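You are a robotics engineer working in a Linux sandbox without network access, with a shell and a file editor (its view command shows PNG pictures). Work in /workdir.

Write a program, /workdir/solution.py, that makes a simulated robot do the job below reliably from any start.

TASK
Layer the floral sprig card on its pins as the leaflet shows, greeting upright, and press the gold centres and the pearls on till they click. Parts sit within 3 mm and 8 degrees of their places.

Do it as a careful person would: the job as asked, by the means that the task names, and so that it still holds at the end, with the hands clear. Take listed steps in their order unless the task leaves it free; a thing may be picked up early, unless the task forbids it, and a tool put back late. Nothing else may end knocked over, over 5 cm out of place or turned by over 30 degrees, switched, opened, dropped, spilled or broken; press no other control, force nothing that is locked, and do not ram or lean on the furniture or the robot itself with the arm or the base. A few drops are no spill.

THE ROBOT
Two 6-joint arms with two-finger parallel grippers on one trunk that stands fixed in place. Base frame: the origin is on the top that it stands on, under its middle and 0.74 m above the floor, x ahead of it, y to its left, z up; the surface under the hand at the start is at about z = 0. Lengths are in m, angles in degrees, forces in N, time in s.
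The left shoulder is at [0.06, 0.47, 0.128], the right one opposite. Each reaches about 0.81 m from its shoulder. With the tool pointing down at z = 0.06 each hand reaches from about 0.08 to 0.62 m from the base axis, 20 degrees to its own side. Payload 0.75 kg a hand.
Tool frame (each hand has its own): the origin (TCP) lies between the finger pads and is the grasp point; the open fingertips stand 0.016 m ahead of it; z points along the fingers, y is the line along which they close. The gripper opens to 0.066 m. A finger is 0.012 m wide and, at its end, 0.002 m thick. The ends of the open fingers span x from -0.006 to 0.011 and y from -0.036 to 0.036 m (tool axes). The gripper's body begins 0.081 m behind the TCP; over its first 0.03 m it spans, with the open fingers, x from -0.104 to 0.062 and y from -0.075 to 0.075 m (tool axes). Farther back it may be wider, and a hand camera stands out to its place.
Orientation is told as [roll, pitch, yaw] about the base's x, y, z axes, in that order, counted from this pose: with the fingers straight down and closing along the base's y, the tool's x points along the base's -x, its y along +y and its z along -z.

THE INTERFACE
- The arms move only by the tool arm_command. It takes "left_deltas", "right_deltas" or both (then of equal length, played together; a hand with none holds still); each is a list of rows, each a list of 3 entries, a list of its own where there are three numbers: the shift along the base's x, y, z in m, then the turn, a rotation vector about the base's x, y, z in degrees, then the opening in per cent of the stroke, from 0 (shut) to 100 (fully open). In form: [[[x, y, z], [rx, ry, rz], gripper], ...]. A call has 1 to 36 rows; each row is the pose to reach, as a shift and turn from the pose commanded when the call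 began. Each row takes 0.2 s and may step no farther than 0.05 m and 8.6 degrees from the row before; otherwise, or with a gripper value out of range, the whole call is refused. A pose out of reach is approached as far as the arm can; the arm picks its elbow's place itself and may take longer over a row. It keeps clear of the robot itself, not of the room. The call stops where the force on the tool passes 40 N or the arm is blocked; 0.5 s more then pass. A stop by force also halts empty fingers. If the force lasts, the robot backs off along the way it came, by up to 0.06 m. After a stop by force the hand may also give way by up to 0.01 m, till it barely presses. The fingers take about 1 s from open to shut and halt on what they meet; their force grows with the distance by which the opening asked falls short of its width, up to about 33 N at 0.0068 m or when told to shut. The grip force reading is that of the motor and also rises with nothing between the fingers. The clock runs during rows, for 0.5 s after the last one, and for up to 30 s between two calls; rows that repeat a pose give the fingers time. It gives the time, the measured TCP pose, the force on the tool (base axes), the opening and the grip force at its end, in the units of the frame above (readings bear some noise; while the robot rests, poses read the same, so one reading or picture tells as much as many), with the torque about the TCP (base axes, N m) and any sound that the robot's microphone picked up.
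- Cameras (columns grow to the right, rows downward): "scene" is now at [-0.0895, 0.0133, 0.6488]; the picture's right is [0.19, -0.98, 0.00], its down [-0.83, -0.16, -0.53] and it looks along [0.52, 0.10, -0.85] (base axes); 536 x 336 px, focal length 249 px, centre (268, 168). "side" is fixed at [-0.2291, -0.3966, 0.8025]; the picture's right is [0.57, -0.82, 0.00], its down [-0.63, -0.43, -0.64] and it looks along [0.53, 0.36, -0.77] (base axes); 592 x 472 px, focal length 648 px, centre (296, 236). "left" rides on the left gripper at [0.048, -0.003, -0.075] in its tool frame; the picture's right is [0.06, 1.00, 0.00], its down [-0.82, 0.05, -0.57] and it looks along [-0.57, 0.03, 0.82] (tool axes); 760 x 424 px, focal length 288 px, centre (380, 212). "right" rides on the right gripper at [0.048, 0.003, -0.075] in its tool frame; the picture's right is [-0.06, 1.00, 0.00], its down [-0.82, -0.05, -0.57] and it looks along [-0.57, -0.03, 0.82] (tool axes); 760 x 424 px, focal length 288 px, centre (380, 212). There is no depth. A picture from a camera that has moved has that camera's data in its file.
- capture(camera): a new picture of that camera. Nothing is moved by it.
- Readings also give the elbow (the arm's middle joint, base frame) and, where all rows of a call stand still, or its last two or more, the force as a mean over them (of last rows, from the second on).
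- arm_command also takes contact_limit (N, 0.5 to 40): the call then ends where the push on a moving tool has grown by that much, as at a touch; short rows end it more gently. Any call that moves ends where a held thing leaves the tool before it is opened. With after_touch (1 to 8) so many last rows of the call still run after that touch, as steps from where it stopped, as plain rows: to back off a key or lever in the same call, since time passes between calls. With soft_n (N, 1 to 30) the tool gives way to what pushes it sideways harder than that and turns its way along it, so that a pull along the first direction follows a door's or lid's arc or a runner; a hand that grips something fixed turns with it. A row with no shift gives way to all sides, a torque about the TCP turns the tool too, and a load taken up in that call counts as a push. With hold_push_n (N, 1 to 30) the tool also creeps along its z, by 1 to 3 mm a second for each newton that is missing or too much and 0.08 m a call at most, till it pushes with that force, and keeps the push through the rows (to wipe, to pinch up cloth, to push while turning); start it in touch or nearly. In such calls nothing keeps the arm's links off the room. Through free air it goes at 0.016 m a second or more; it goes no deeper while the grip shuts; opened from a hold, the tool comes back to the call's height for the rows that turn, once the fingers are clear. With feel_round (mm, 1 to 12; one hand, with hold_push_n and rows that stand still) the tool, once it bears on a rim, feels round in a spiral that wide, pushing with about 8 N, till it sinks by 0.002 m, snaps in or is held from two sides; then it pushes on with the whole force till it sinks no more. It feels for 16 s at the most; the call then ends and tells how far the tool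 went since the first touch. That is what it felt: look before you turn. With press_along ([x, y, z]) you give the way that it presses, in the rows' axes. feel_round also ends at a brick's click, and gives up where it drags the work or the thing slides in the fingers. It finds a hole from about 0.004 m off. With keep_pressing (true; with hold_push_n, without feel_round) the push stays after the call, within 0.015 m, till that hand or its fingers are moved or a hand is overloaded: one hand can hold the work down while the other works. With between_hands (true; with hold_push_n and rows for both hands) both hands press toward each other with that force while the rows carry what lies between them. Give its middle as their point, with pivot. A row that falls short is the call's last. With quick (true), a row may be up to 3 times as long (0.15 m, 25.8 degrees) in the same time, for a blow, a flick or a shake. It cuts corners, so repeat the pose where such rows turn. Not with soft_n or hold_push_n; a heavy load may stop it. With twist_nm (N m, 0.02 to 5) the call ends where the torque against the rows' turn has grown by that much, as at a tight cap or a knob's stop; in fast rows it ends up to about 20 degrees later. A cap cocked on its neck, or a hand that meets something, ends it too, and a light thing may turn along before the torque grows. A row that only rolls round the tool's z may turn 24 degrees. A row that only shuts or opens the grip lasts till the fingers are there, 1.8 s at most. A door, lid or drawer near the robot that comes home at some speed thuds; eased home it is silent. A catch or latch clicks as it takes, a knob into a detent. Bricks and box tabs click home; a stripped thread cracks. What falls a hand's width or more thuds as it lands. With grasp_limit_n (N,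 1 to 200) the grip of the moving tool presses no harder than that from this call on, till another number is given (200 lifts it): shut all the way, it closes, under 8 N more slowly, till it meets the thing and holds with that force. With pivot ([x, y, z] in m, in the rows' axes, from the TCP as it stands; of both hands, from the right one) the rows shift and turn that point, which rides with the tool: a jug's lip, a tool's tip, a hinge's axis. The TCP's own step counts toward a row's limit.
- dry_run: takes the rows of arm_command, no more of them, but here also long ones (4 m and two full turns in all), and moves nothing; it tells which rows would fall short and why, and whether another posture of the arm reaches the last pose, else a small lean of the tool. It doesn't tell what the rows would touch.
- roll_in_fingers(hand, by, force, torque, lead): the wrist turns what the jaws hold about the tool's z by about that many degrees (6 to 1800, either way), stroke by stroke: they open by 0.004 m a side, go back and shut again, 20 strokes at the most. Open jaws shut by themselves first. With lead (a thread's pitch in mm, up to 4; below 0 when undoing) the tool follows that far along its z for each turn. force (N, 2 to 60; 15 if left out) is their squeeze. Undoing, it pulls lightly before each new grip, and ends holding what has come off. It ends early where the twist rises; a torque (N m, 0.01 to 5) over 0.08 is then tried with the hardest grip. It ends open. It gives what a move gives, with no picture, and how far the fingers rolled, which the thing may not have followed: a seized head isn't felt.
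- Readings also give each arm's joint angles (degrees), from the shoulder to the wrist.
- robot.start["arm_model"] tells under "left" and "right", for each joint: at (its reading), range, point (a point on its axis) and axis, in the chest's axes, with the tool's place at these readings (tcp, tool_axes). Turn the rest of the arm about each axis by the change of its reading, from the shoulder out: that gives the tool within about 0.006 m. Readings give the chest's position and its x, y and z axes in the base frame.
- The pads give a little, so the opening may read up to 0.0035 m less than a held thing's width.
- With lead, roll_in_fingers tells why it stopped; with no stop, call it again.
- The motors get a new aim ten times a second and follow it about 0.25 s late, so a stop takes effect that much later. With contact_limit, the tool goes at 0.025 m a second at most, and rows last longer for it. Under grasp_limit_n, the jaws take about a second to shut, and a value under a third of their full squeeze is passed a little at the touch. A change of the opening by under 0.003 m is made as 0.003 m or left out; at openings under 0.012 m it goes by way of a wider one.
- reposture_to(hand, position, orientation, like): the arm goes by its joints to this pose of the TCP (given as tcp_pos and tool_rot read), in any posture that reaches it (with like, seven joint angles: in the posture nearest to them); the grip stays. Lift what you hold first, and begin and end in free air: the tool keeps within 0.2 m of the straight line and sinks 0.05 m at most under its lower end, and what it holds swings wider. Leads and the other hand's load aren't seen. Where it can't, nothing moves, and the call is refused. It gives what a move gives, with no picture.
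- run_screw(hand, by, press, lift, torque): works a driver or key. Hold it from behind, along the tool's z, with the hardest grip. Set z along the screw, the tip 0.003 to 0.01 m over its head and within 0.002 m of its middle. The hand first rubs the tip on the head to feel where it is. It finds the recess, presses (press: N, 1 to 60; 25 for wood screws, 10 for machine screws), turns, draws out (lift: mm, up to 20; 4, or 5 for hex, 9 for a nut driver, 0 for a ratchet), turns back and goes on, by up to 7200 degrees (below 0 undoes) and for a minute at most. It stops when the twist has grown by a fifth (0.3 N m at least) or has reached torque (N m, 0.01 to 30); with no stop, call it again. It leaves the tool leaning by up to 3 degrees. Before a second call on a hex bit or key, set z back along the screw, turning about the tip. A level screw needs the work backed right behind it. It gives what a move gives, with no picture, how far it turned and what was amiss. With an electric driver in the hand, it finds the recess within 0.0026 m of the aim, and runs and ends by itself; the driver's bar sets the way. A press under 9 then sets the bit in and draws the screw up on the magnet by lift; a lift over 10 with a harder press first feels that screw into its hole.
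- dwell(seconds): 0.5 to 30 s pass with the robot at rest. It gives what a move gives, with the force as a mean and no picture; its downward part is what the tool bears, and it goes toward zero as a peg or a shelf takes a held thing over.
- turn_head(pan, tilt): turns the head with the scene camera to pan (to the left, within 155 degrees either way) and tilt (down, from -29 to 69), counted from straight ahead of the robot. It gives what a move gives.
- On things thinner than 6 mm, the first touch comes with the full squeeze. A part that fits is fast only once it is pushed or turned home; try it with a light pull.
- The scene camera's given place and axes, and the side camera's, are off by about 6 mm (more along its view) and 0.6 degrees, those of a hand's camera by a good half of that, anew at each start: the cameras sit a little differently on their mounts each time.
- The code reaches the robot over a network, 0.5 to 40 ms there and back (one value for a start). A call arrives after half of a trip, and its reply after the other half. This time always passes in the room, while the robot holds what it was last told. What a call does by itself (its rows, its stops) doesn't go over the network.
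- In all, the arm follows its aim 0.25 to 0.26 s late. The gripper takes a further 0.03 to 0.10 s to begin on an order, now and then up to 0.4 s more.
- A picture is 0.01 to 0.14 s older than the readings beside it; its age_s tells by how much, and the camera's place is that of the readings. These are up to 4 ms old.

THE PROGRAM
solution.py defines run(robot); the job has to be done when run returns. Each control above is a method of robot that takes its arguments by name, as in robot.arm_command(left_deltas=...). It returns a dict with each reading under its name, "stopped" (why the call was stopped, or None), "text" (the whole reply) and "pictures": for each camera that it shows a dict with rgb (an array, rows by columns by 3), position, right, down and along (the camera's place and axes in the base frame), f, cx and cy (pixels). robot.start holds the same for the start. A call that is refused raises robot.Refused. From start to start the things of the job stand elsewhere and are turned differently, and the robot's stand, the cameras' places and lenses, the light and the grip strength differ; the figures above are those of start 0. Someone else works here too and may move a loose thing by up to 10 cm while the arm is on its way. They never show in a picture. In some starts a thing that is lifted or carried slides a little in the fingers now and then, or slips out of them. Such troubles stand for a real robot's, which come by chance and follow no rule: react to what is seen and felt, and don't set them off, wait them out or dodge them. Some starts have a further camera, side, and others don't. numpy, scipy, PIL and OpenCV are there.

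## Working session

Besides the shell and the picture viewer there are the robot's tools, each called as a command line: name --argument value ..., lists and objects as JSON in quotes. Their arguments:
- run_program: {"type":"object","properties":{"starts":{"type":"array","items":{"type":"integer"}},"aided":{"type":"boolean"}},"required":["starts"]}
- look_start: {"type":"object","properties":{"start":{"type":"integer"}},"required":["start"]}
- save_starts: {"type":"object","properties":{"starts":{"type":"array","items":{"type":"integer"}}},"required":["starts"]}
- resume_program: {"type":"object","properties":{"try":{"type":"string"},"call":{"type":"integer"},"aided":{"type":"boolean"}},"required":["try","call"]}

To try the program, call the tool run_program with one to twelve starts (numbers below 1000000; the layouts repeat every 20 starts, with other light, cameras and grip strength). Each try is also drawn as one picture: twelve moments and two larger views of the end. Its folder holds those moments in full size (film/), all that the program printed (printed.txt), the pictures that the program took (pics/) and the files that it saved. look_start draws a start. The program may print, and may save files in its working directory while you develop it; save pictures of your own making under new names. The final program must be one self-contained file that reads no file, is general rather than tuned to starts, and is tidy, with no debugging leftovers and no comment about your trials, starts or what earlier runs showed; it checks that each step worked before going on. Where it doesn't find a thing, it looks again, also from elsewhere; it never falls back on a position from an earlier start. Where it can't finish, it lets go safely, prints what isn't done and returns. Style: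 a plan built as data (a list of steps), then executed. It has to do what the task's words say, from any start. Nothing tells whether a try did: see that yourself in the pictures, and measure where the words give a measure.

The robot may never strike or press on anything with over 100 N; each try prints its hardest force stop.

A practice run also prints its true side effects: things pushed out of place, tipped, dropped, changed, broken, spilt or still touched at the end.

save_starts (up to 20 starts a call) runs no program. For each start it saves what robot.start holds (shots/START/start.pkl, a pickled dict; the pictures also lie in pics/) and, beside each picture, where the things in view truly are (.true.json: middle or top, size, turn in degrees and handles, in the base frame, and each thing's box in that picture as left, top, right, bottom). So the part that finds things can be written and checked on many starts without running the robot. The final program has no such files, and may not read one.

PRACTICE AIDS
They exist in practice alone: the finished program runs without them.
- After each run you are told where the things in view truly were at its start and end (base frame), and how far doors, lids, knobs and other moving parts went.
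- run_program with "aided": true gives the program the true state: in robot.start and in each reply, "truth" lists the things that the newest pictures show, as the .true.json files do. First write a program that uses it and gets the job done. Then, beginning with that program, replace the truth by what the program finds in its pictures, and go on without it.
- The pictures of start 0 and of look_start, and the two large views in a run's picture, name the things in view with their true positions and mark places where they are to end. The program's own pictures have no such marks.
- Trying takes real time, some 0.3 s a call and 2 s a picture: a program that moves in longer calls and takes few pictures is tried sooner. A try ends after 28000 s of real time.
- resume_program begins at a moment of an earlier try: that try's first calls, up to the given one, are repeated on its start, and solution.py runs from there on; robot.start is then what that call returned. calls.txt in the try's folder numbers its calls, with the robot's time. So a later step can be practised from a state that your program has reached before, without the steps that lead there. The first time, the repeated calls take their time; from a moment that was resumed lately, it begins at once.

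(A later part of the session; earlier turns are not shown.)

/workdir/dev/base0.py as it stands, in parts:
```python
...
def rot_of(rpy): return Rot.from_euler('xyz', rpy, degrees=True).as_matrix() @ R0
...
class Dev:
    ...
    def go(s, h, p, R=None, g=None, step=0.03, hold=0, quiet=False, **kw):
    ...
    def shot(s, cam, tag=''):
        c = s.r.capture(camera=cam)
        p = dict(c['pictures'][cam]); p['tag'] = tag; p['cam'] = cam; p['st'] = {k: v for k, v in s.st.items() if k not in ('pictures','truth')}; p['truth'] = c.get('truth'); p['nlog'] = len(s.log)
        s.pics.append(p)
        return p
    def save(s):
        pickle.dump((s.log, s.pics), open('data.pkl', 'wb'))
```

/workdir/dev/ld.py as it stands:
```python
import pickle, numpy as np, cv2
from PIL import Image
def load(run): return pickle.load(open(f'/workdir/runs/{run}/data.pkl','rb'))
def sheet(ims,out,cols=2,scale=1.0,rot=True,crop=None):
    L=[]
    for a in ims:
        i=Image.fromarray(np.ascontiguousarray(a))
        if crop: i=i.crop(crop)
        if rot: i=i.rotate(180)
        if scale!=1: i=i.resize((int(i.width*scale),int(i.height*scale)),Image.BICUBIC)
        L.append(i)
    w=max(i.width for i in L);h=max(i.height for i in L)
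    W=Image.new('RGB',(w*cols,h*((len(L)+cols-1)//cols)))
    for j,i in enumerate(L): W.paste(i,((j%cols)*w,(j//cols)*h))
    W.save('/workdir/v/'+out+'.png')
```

View /workdir/v/a.png

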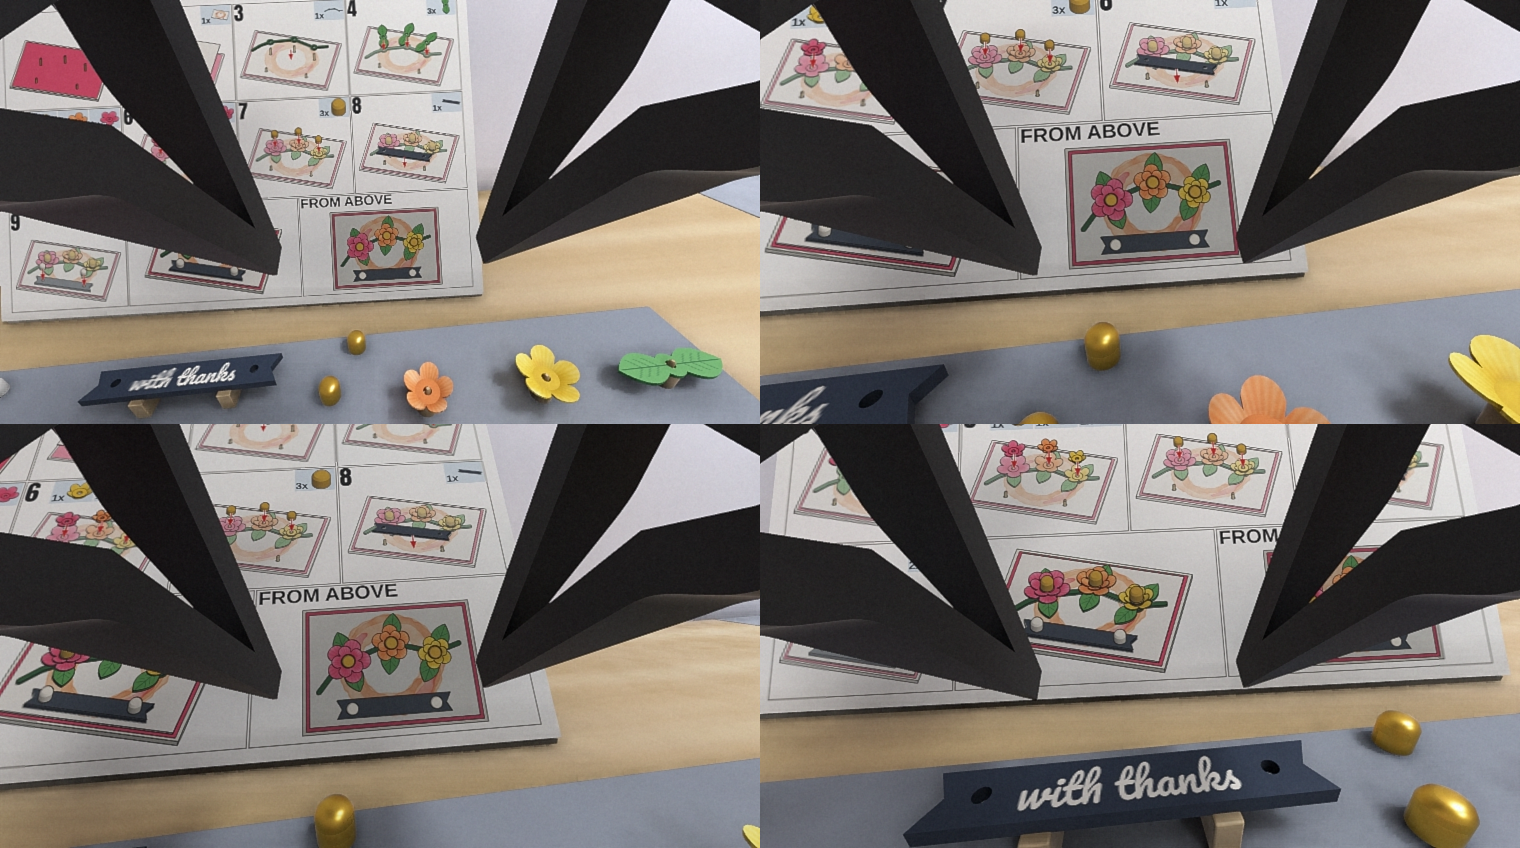

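View /workdir/v/b.png

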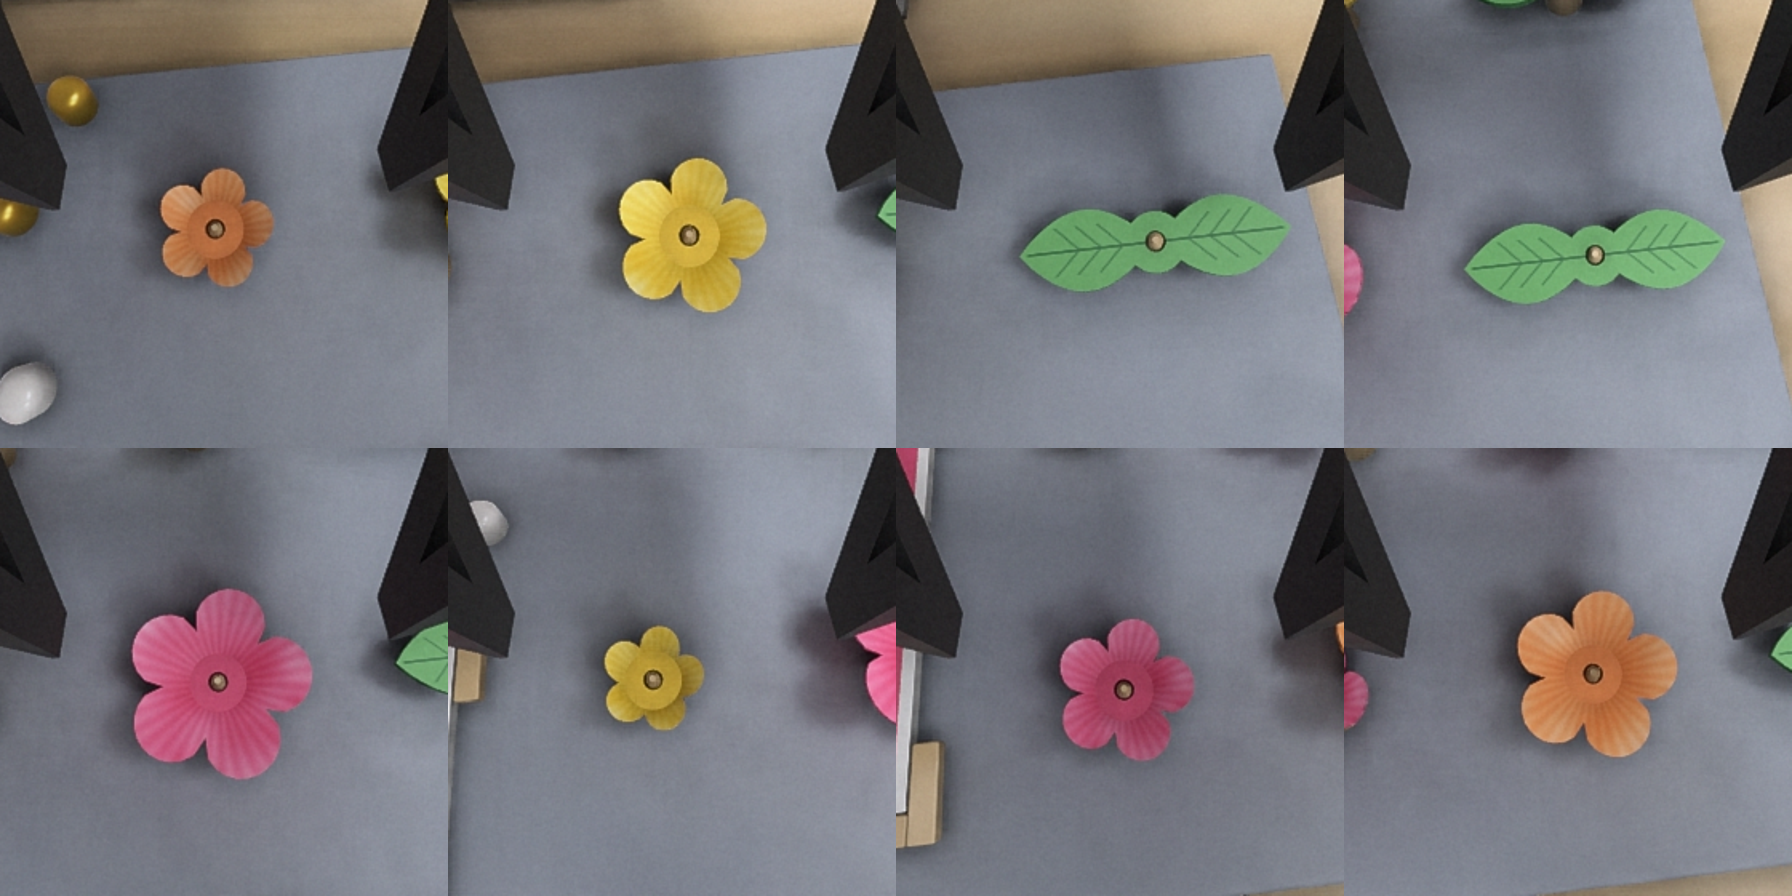

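View /workdir/v/c.png

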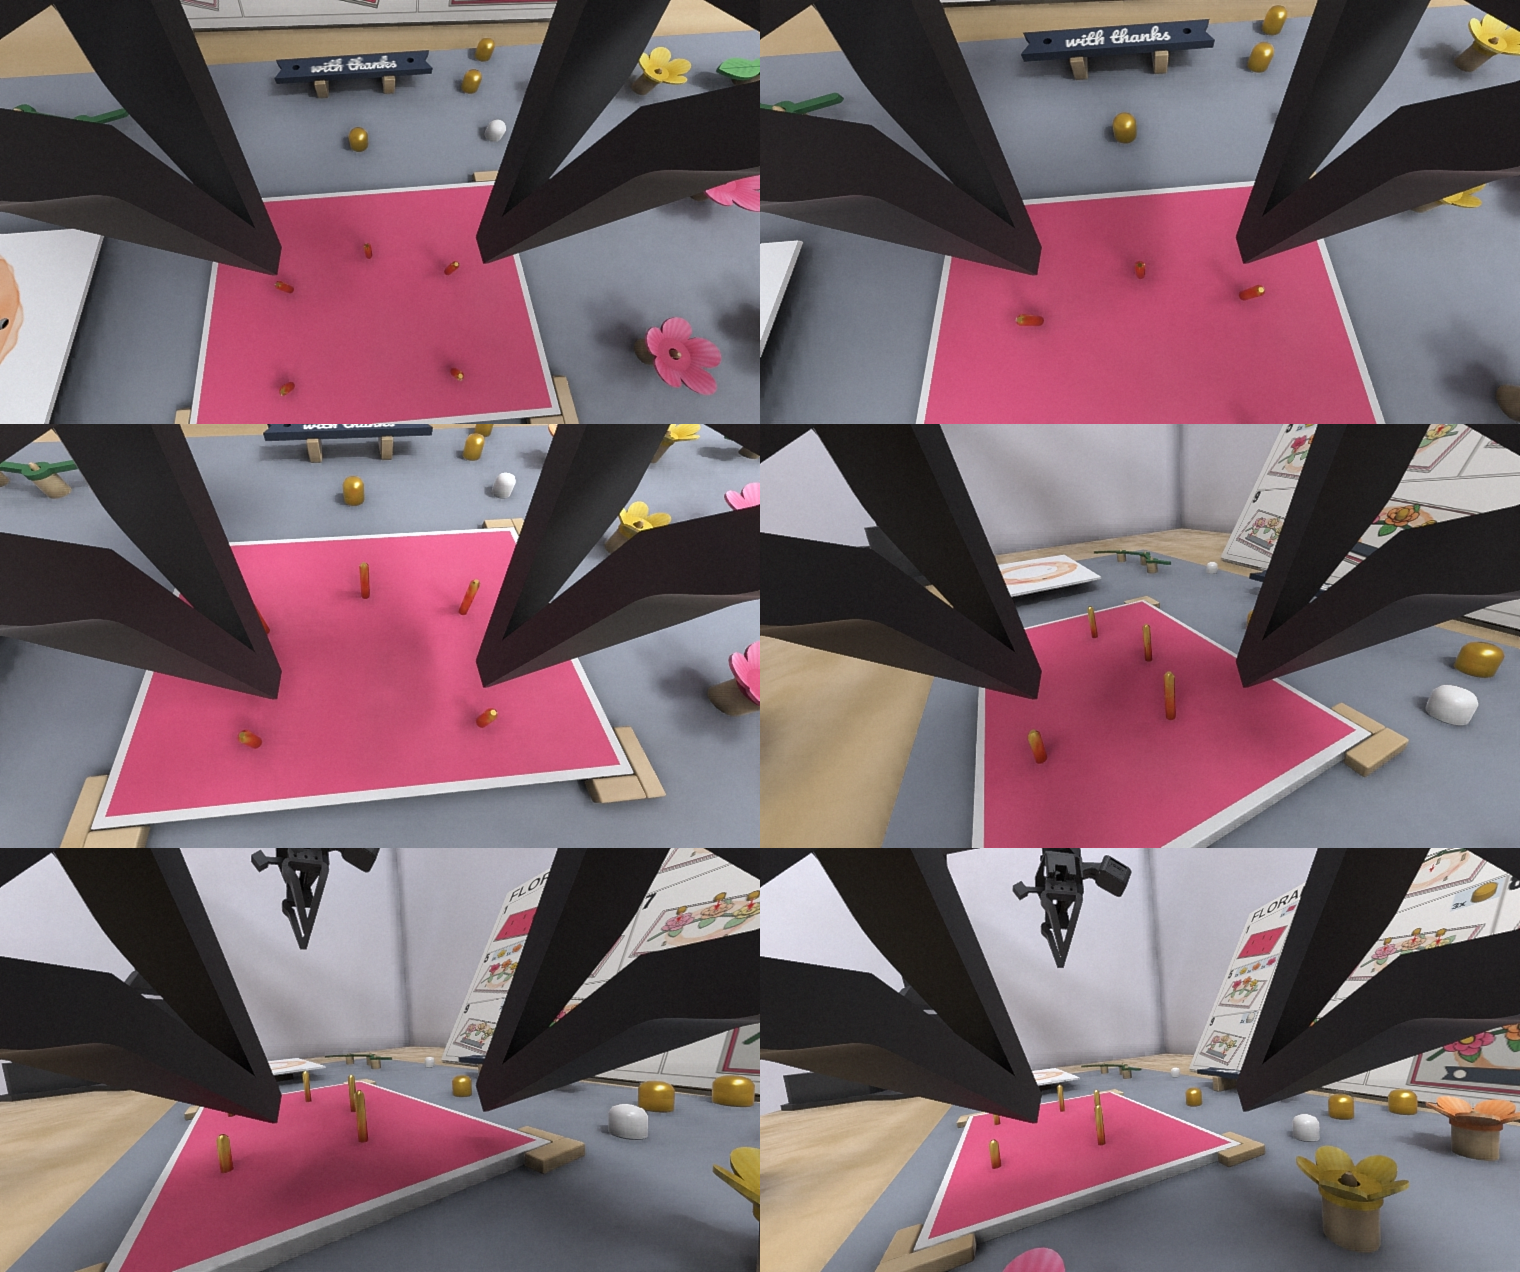

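View /workdir/v/d.png

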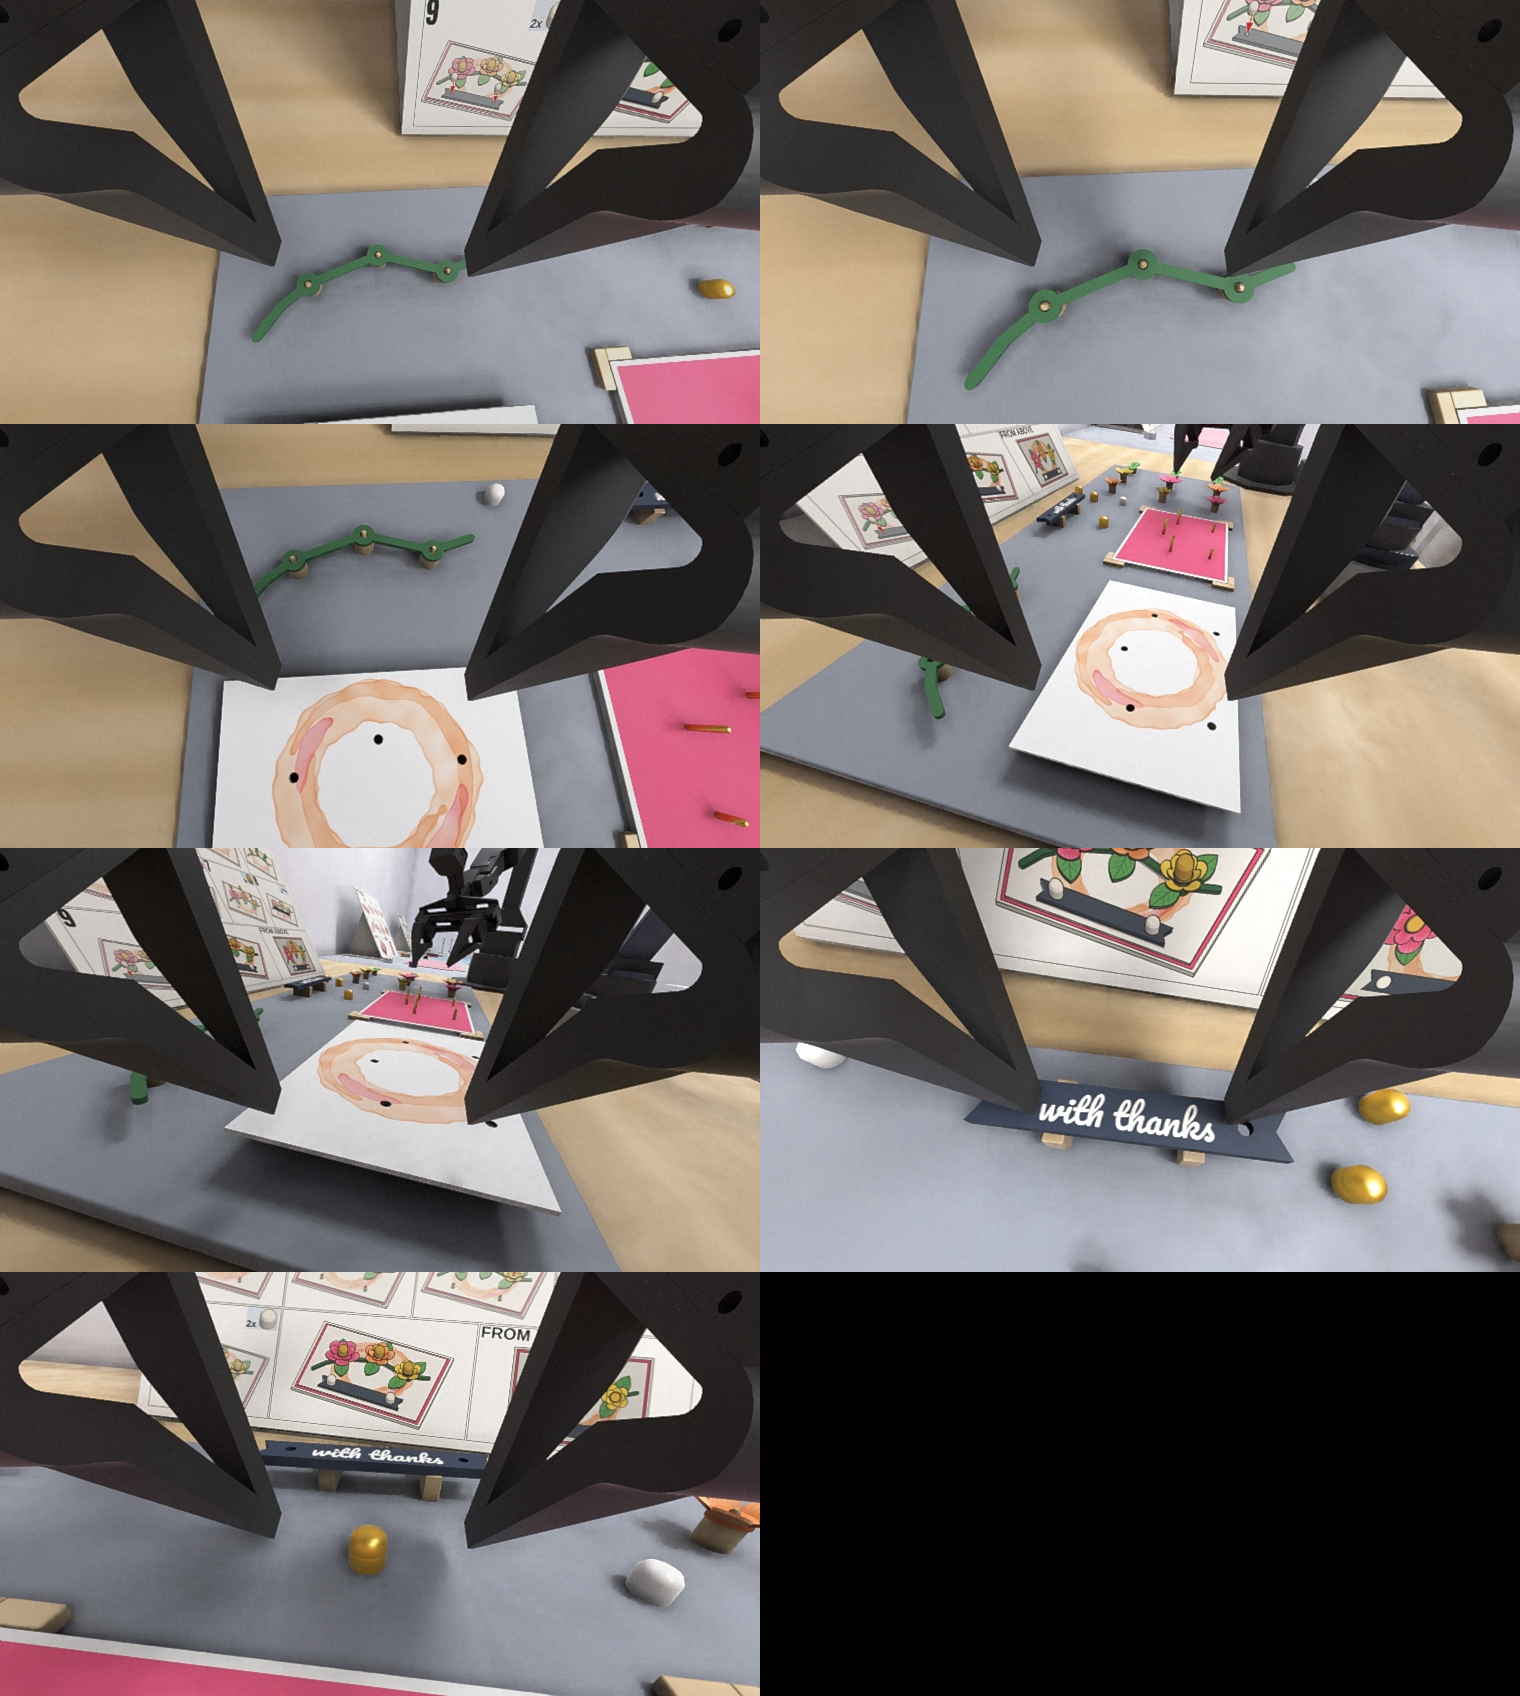

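```bash
cd /workdir/dev; cat > rect.py <<'EOF'
from ld import *
log,P=load('004_start0')
def corners(img,approx):
    # refine the 4 corners of the crimson frame by line fits on redness
    f=img.astype(np.float32); red=f[...,0]-f[...,1]
    from scipy.ndimage import map_coordinates as mc
    L=[]
    for a,b in zip(approx,np.roll(approx,-1,0)):
        t=(b-a)/np.linalg.norm(b-a); n=np.array([-t[1],t[0]]); pts=[]
        for s in np.linspace(.08,.92,40):
            p=a+(b-a)*s; o=np.linspace(-5,5,41); q=p+o[:,None]*n
            v=mc(red,[q[:,1],q[:,0]],order=1); v=np.clip(v-0.5*v.max(),0,None)
            pts.append(p+n*(v*o).sum()/v.sum())
        pts=np.array(pts,np.float32); vx,vy,x0,y0=cv2.fitLine(pts,cv2.DIST_HUBER,0,.01,.01).ravel()
        L.append(np.cross([x0,y0,1],[x0+vx,y0+vy,1]))
    C=[np.cross(L[i-1],L[i]) for i in range(4)]
    return np.array([c[:2]/c[2] for c in C])
outs=[]
for k,ap in [(1,[(1068-760,151),(1227-760,142),(1240-760,254),(1071-760,264)]),(2,[(306,613-424),(466,603-424),(485,718-424),(307,732-424)])]:
    img=np.ascontiguousarray(P[k]['rgb'][::-1,::-1]); c=corners(img,np.array(ap,float)); print(c)
    S=8; w,h=168,118
    dst=np.array([[-w/2,-h/2],[w/2,-h/2],[w/2,h/2],[-w/2,h/2]])*S+[720,520]
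    H=cv2.getPerspectiveTransform(c.astype(np.float32),dst.astype(np.float32))
    outs.append(cv2.warpPerspective(img,H,(1440,1040),flags=cv2.INTER_CUBIC).astype(np.float32))
o=np.clip((outs[0]+outs[1])/2*1.3,0,255).astype(np.uint8)
Image.fromarray(o).save('../v/above.png')
EOF
python3 rect.py
```

```text
[[309.28951969 152.24393947]
 [464.62116911 142.9909979 ]
 [476.44857524 252.23605693]
 [313.95931574 263.594597  ]]
[[306.97029139 189.68997639]
 [462.85757487 179.55699308]
 [482.06284605 292.03928896]
 [307.65486128 305.91610979]]
```

View /workdir/v/above.png

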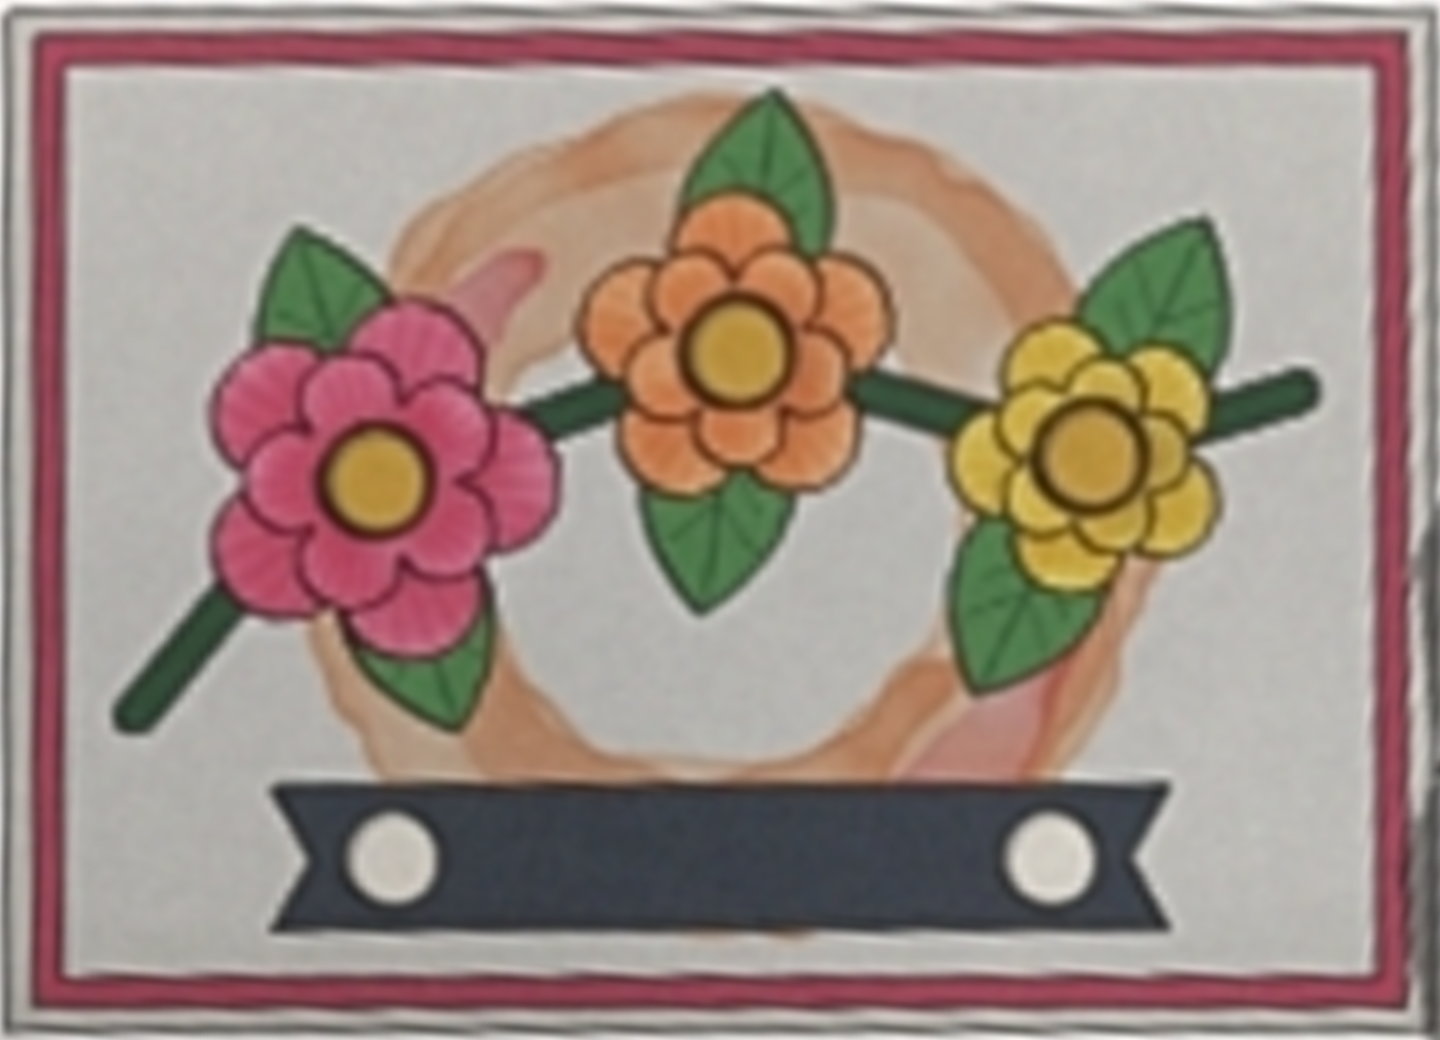

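```bash
cd /workdir/dev; python3 -c "
from ld import *
ims=[np.array(Image.open(f'../shots/{s}/pics/000_right.png'))[:150,180:620,:3] for s in range(20)]
sheet(ims,'a',4)
log,P=load('004_start0')
a=P[16]['rgb'][::-1,::-1][170:350,260:440]; b=P[17]['rgb'][::-1,::-1][180:360,200:380]; c=P[21]['rgb'][::-1,::-1][230:410,320:500]
sheet([a,b,c],'b',3,3.3,rot=False)
"
```

```text
(no output)
```

View /workdir/v/a.png

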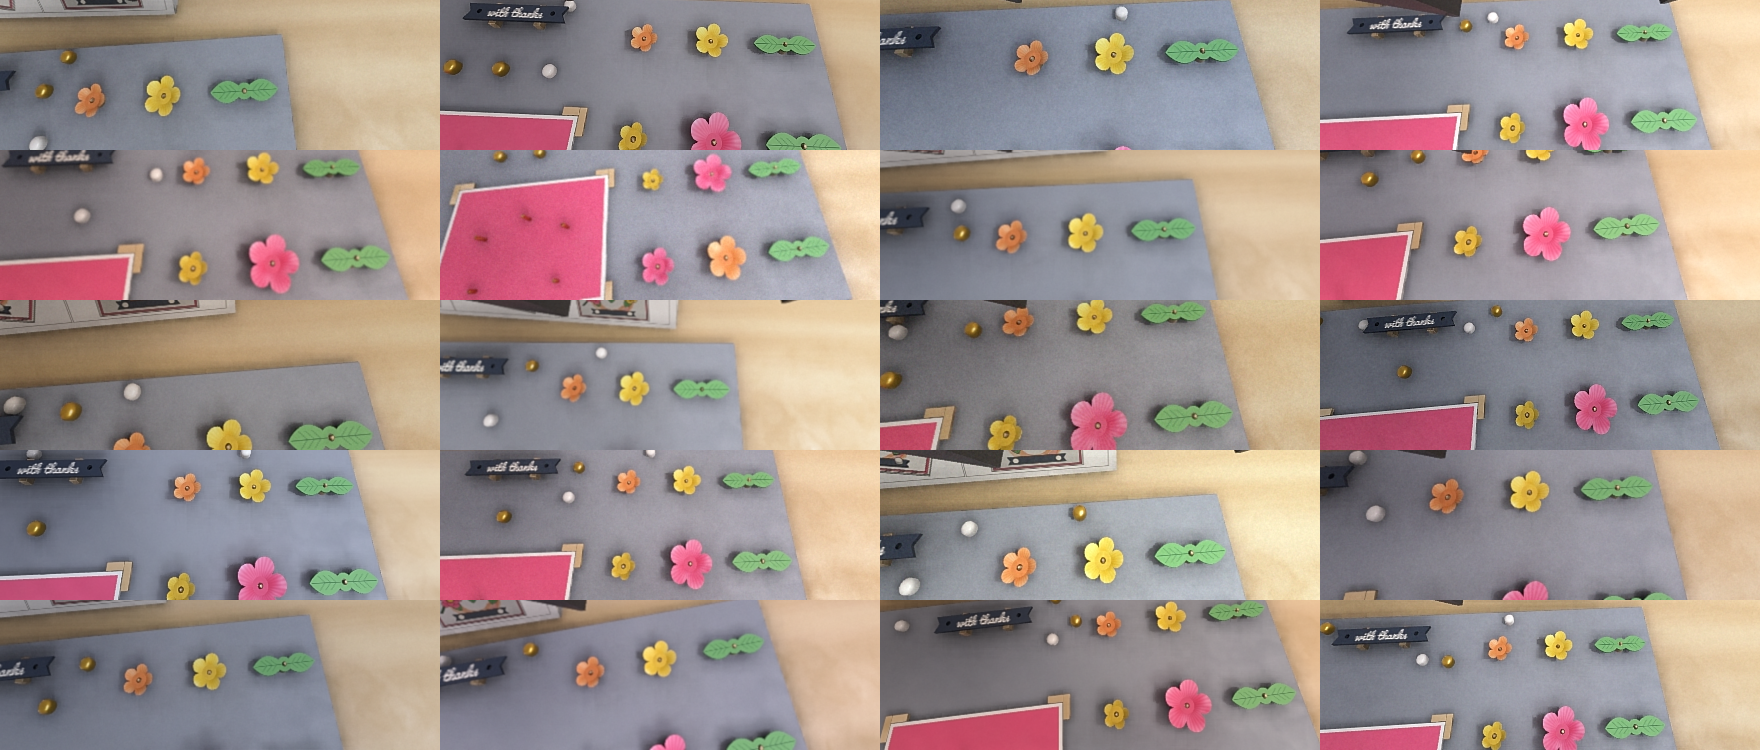

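View /workdir/v/b.png

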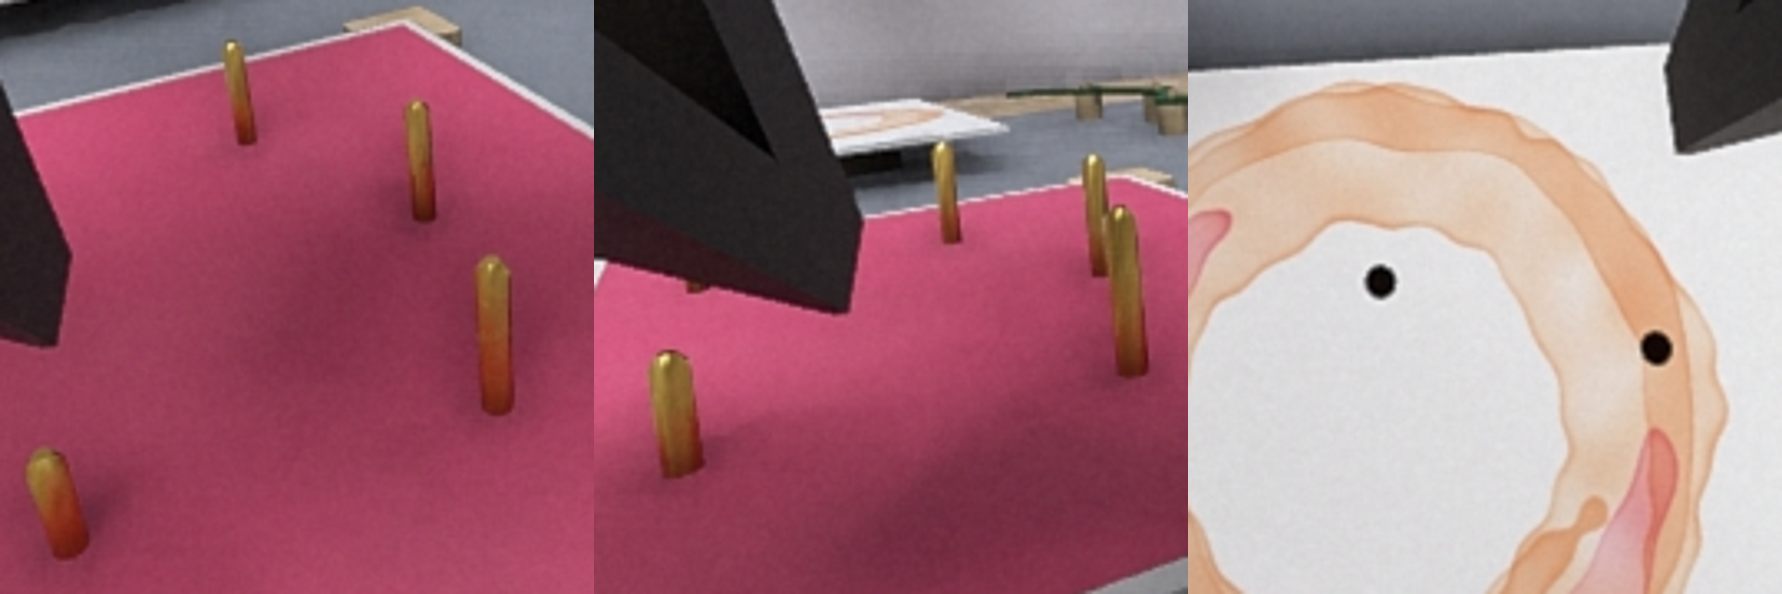

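```bash
cd /workdir; cat dev/base0.py > solution.py; cat >> solution.py <<'EOF'
def run(robot):
    d = Dev(robot)
    try: main(d)
    finally: d.save()
def main(d):
    d.go('left', [0.30, 0.3, 0.22], rot_of([0, 0, 0]))
    c = np.array([0.21, -0.01, 0.085])
    d.go('right', c + [0, 0, 0.05], rot_of([0, 5, 0]))
    d.go('right', c); d.shot('right', 'steps')
    for ax in range(3):
        p = c.copy(); k = 0
        for sgn, n in ((1, 12), (-1, 24), (1, 12)):
            for i in range(n):
                p[ax] += sgn * 0.001; k += 1
                d.go('right', p, quiet=True)
                if k % 3 == 0: d.shot('right', 'steps')
    d.r.dwell(seconds=5); d.shot('right', 'steps')
    for g in (80, 60, 45, 30, 15, 0, 100):
        d.go('right', c, g=g, hold=3); d.shot('right', 'grip')
    rng = np.random.default_rng(0)
    for i in range(24):
        p = [rng.uniform(0.17, 0.33), rng.uniform(-0.3, 0.02), rng.uniform(0.085, 0.16)]
        d.go('right', p, rot_of([rng.uniform(-15, 15), rng.uniform(-25, 15), rng.uniform(-40, 70)]), hold=1); d.shot('right', 'rand')
    d.go('right', [0.3, -0.3, 0.22], rot_of([0, 0, 0]))
    for i in range(20):
        p = [rng.uniform(0.2, 0.33), rng.uniform(-0.03, 0.25), rng.uniform(0.085, 0.16)]
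        d.go('left', p, rot_of([rng.uniform(-15, 15), rng.uniform(-25, 15), rng.uniform(-70, 40)]), hold=1); d.shot('left', 'rand')
EOF
```

```text
(no output)
```

run_program --starts '[0]'

```text
start 0: the program ran to its end; ended at 227 s after 301 calls; force stops 0; side effects: none; picture: runs/005_start0/film.png
truly, at the start (base frame, m): inked panel middle [0.198, 0.22, 0.024], turned -90.0 degrees; sprig stem middle [0.325, 0.223, 0.023], turned -90.0 degrees; leaf pair middle [0.343, -0.305, 0.022], turned -90.0 degrees; large pink blossom middle [0.255, -0.227, 0.026], turned -90.0 degrees; small pink blossom middle [0.167, -0.156, 0.025], turned -90.0 degrees; leaf pair middle [0.255, -0.305, 0.022], turned -90.0 degrees; large orange blossom middle [0.167, -0.227, 0.026], turned -90.0 degrees; small orange blossom middle [0.343, -0.156, 0.025], turned -90.0 degrees; leaf pair middle [0.167, -0.305, 0.022], turned -90.0 degrees; large yellow blossom middle [0.343, -0.227, 0.026], turned -90.0 degrees; small yellow blossom middle [0.255, -0.156, 0.025], turned -90.0 degrees; greeting banner middle [0.366, -0.01, 0.025], turned -90.0 degrees; gold flower centre middle [0.355, -0.097, 0.016], turned 70.0 degrees; gold flower centre middle [0.387, -0.114, 0.016], turned -179.0 degrees; gold flower centre middle [0.31, -0.01, 0.016], turned -90.0 degrees; white pearl middle [0.38, 0.124, 0.015], turned 123.0 degrees
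truly, at the end (base frame, m): inked panel middle [0.198, 0.22, 0.024], turned -90.0 degrees; sprig stem middle [0.325, 0.223, 0.023], turned -90.0 degrees; leaf pair middle [0.343, -0.305, 0.022], turned -90.0 degrees; large pink blossom middle [0.255, -0.227, 0.026], turned -90.0 degrees; small pink blossom middle [0.167, -0.156, 0.025], turned -90.0 degrees; leaf pair middle [0.255, -0.305, 0.022], turned -90.0 degrees; large orange blossom middle [0.167, -0.227, 0.026], turned -90.0 degrees; small orange blossom middle [0.343, -0.156, 0.025], turned -90.0 degrees; leaf pair middle [0.167, -0.305, 0.022], turned -90.0 degrees; large yellow blossom middle [0.343, -0.227, 0.026], turned -90.0 degrees; small yellow blossom middle [0.255, -0.156, 0.025], turned -90.0 degrees; greeting banner middle [0.366, -0.01, 0.025], turned -90.0 degrees; gold flower centre middle [0.355, -0.097, 0.016], turned 70.0 degrees; gold flower centre middle [0.387, -0.114, 0.016], turned -179.0 degrees; gold flower centre middle [0.31, -0.01, 0.016], turned -90.0 degrees; white pearl middle [0.38, 0.124, 0.015], turned 123.0 degrees
062, -0.2356, 0.0984] [-6.4, -3.0, 20.4] [-4.1, -4.6, 0.2] 0.0661 None | 
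right [ 0.2996 -0.1206  0.1066] [0.294, -0.1288, 0.1063] [-2.7, 6.0, 28.1] [-6.4, -10.5, -1.9] 0.0661 None | 
right [ 0.3235 -0.1818  0.1264] [0.3192, -0.1858, 0.1229] [1.4, 7.3, -24.7] [9.1, 9.1, 0.7] 0.0661 None | 
right [ 0.3  -0.3   0.22] [0.2981, -0.301, 0.2208] [0.0, -1.3, -0.9] [8.0, 6.5, 3.4] 0.0661 None | 
left [0.2528 0.2248 0.0882] [0.2525, 0.2249, 0.0972] [9.0, -8.9, 20.8] [0.6, -1.0, 4.9] 0.0661 None | 
left [0.2013 0.0722 0.0909] [0.1974, 0.0745, 0.0936] [4.4, -14.4, 6.9] [-2.6, 11.0, -1.3] 0.0661 None | 
left [0.3227 0.0055 0.1499] [0.3227, 0.0074, 0.1514] [-13.7, -9.7, -22.4] [-8.5, 12.7, -3.8] 0.0661 None | 
left [0.2636 0.2434 0.1432] [0.2632, 0.244, 0.1474] [-5.8, -14.6, 24.6] [6.3, -8.7, -1.0] 0.0661 None | 
left [0.3146 0.113  0.1108] [0.3122, 0.1177, 0.1121] [13.7, -12.0, -49.5] [-6.2, 9.9, -0.3] 0.0661 None | 
left [0.3144 0.1975 0.1351] [0.3121, 0.2001, 0.1393] [13.4, 11.7, 11.7] [-8.6, 8.1, -3.7] 0.0661 None | 
left [0.3119 0.0392 0.0956] [0.3088, 0.0436, 0.0974] [4.1, 4.1, -51.5] [-6.5, 12.0, -0.7] 0.0661 None | 
left [0.2514 0.2249 0.1271] [0.2509, 0.226, 0.1305] [2.3, -17.0, -12.4] [4.9, -9.3, 2.6] 0.0661 None | 
left [ 0.268  -0.0051  0.1586] [0.2667, -0.004, 0.1586] [2.6, -24.9, 14.2] [-4.8, 19.6, -4.8] 0.0661 None | 
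left [0.3272 0.1352 0.109 ] [0.3255, 0.1365, 0.1127] [-10.2, 2.0, -48.4] [-1.9, 1.7, 2.2] 0.0661 None | 
left [0.2751 0.1386 0.1572] [0.2753, 0.1388, 0.156] [-12.4, -4.9, 11.6] [7.3, -10.4, 1.2] 0.0661 None | 
left [0.223  0.0787 0.0897] [0.221, 0.0825, 0.0935] [6.5, -21.3, -26.5] [-2.4, 10.3, 0.4] 0.0661 None | 
left [0.3136 0.1022 0.1534] [0.3125, 0.1041, 0.1573] [6.9, 11.7, -55.9] [-8.9, 12.7, -4.9] 0.0661 None | 
left [ 0.2096 -0.0103  0.1502] [0.2071, -0.0073, 0.1511] [3.4, -4.3, -52.2] [-4.6, 15.2, -2.7] 0.0661 None | 
left [0.2876 0.059  0.1383] [0.2867, 0.0585, 0.1328] [-0.3, -5.1, 16.3] [7.4, -13.2, 0.9] 0.0661 None | 
left [0.2121 0.1321 0.0998] [0.2131, 0.1328, 0.0981] [9.6, -6.7, 38.0] [4.5, -10.9, -1.9] 0.0661 None | 
left [0.2238 0.2396 0.1451] [0.2236, 0.2394, 0.1496] [-0.6, 7.3, -3.4] [7.5, -9.2, 0.9] 0.0661 None | 
left [0.2852 0.2258 0.0899] [0.2838, 0.2268, 0.0983] [8.8, -9.8, -34.1] [0.8, -1.9, 5.8] 0.0661 None | 
left [0.3292 0.1887 0.1214] [0.3262, 0.1908, 0.1251] [-3.3, 10.1, -60.5] [-7.9, 9.4, -3.0] 0.0661 None | 
left [0.2921 0.191  0.1449] [0.2927, 0.1928, 0.1447] [-6.2, 7.7, -45.1] [9.8, -9.8, 1.2] 0.0661 None |
```

```bash
ls /workdir/runs
```

```text
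002_start7
003_start0
004_start0
005_start0
```

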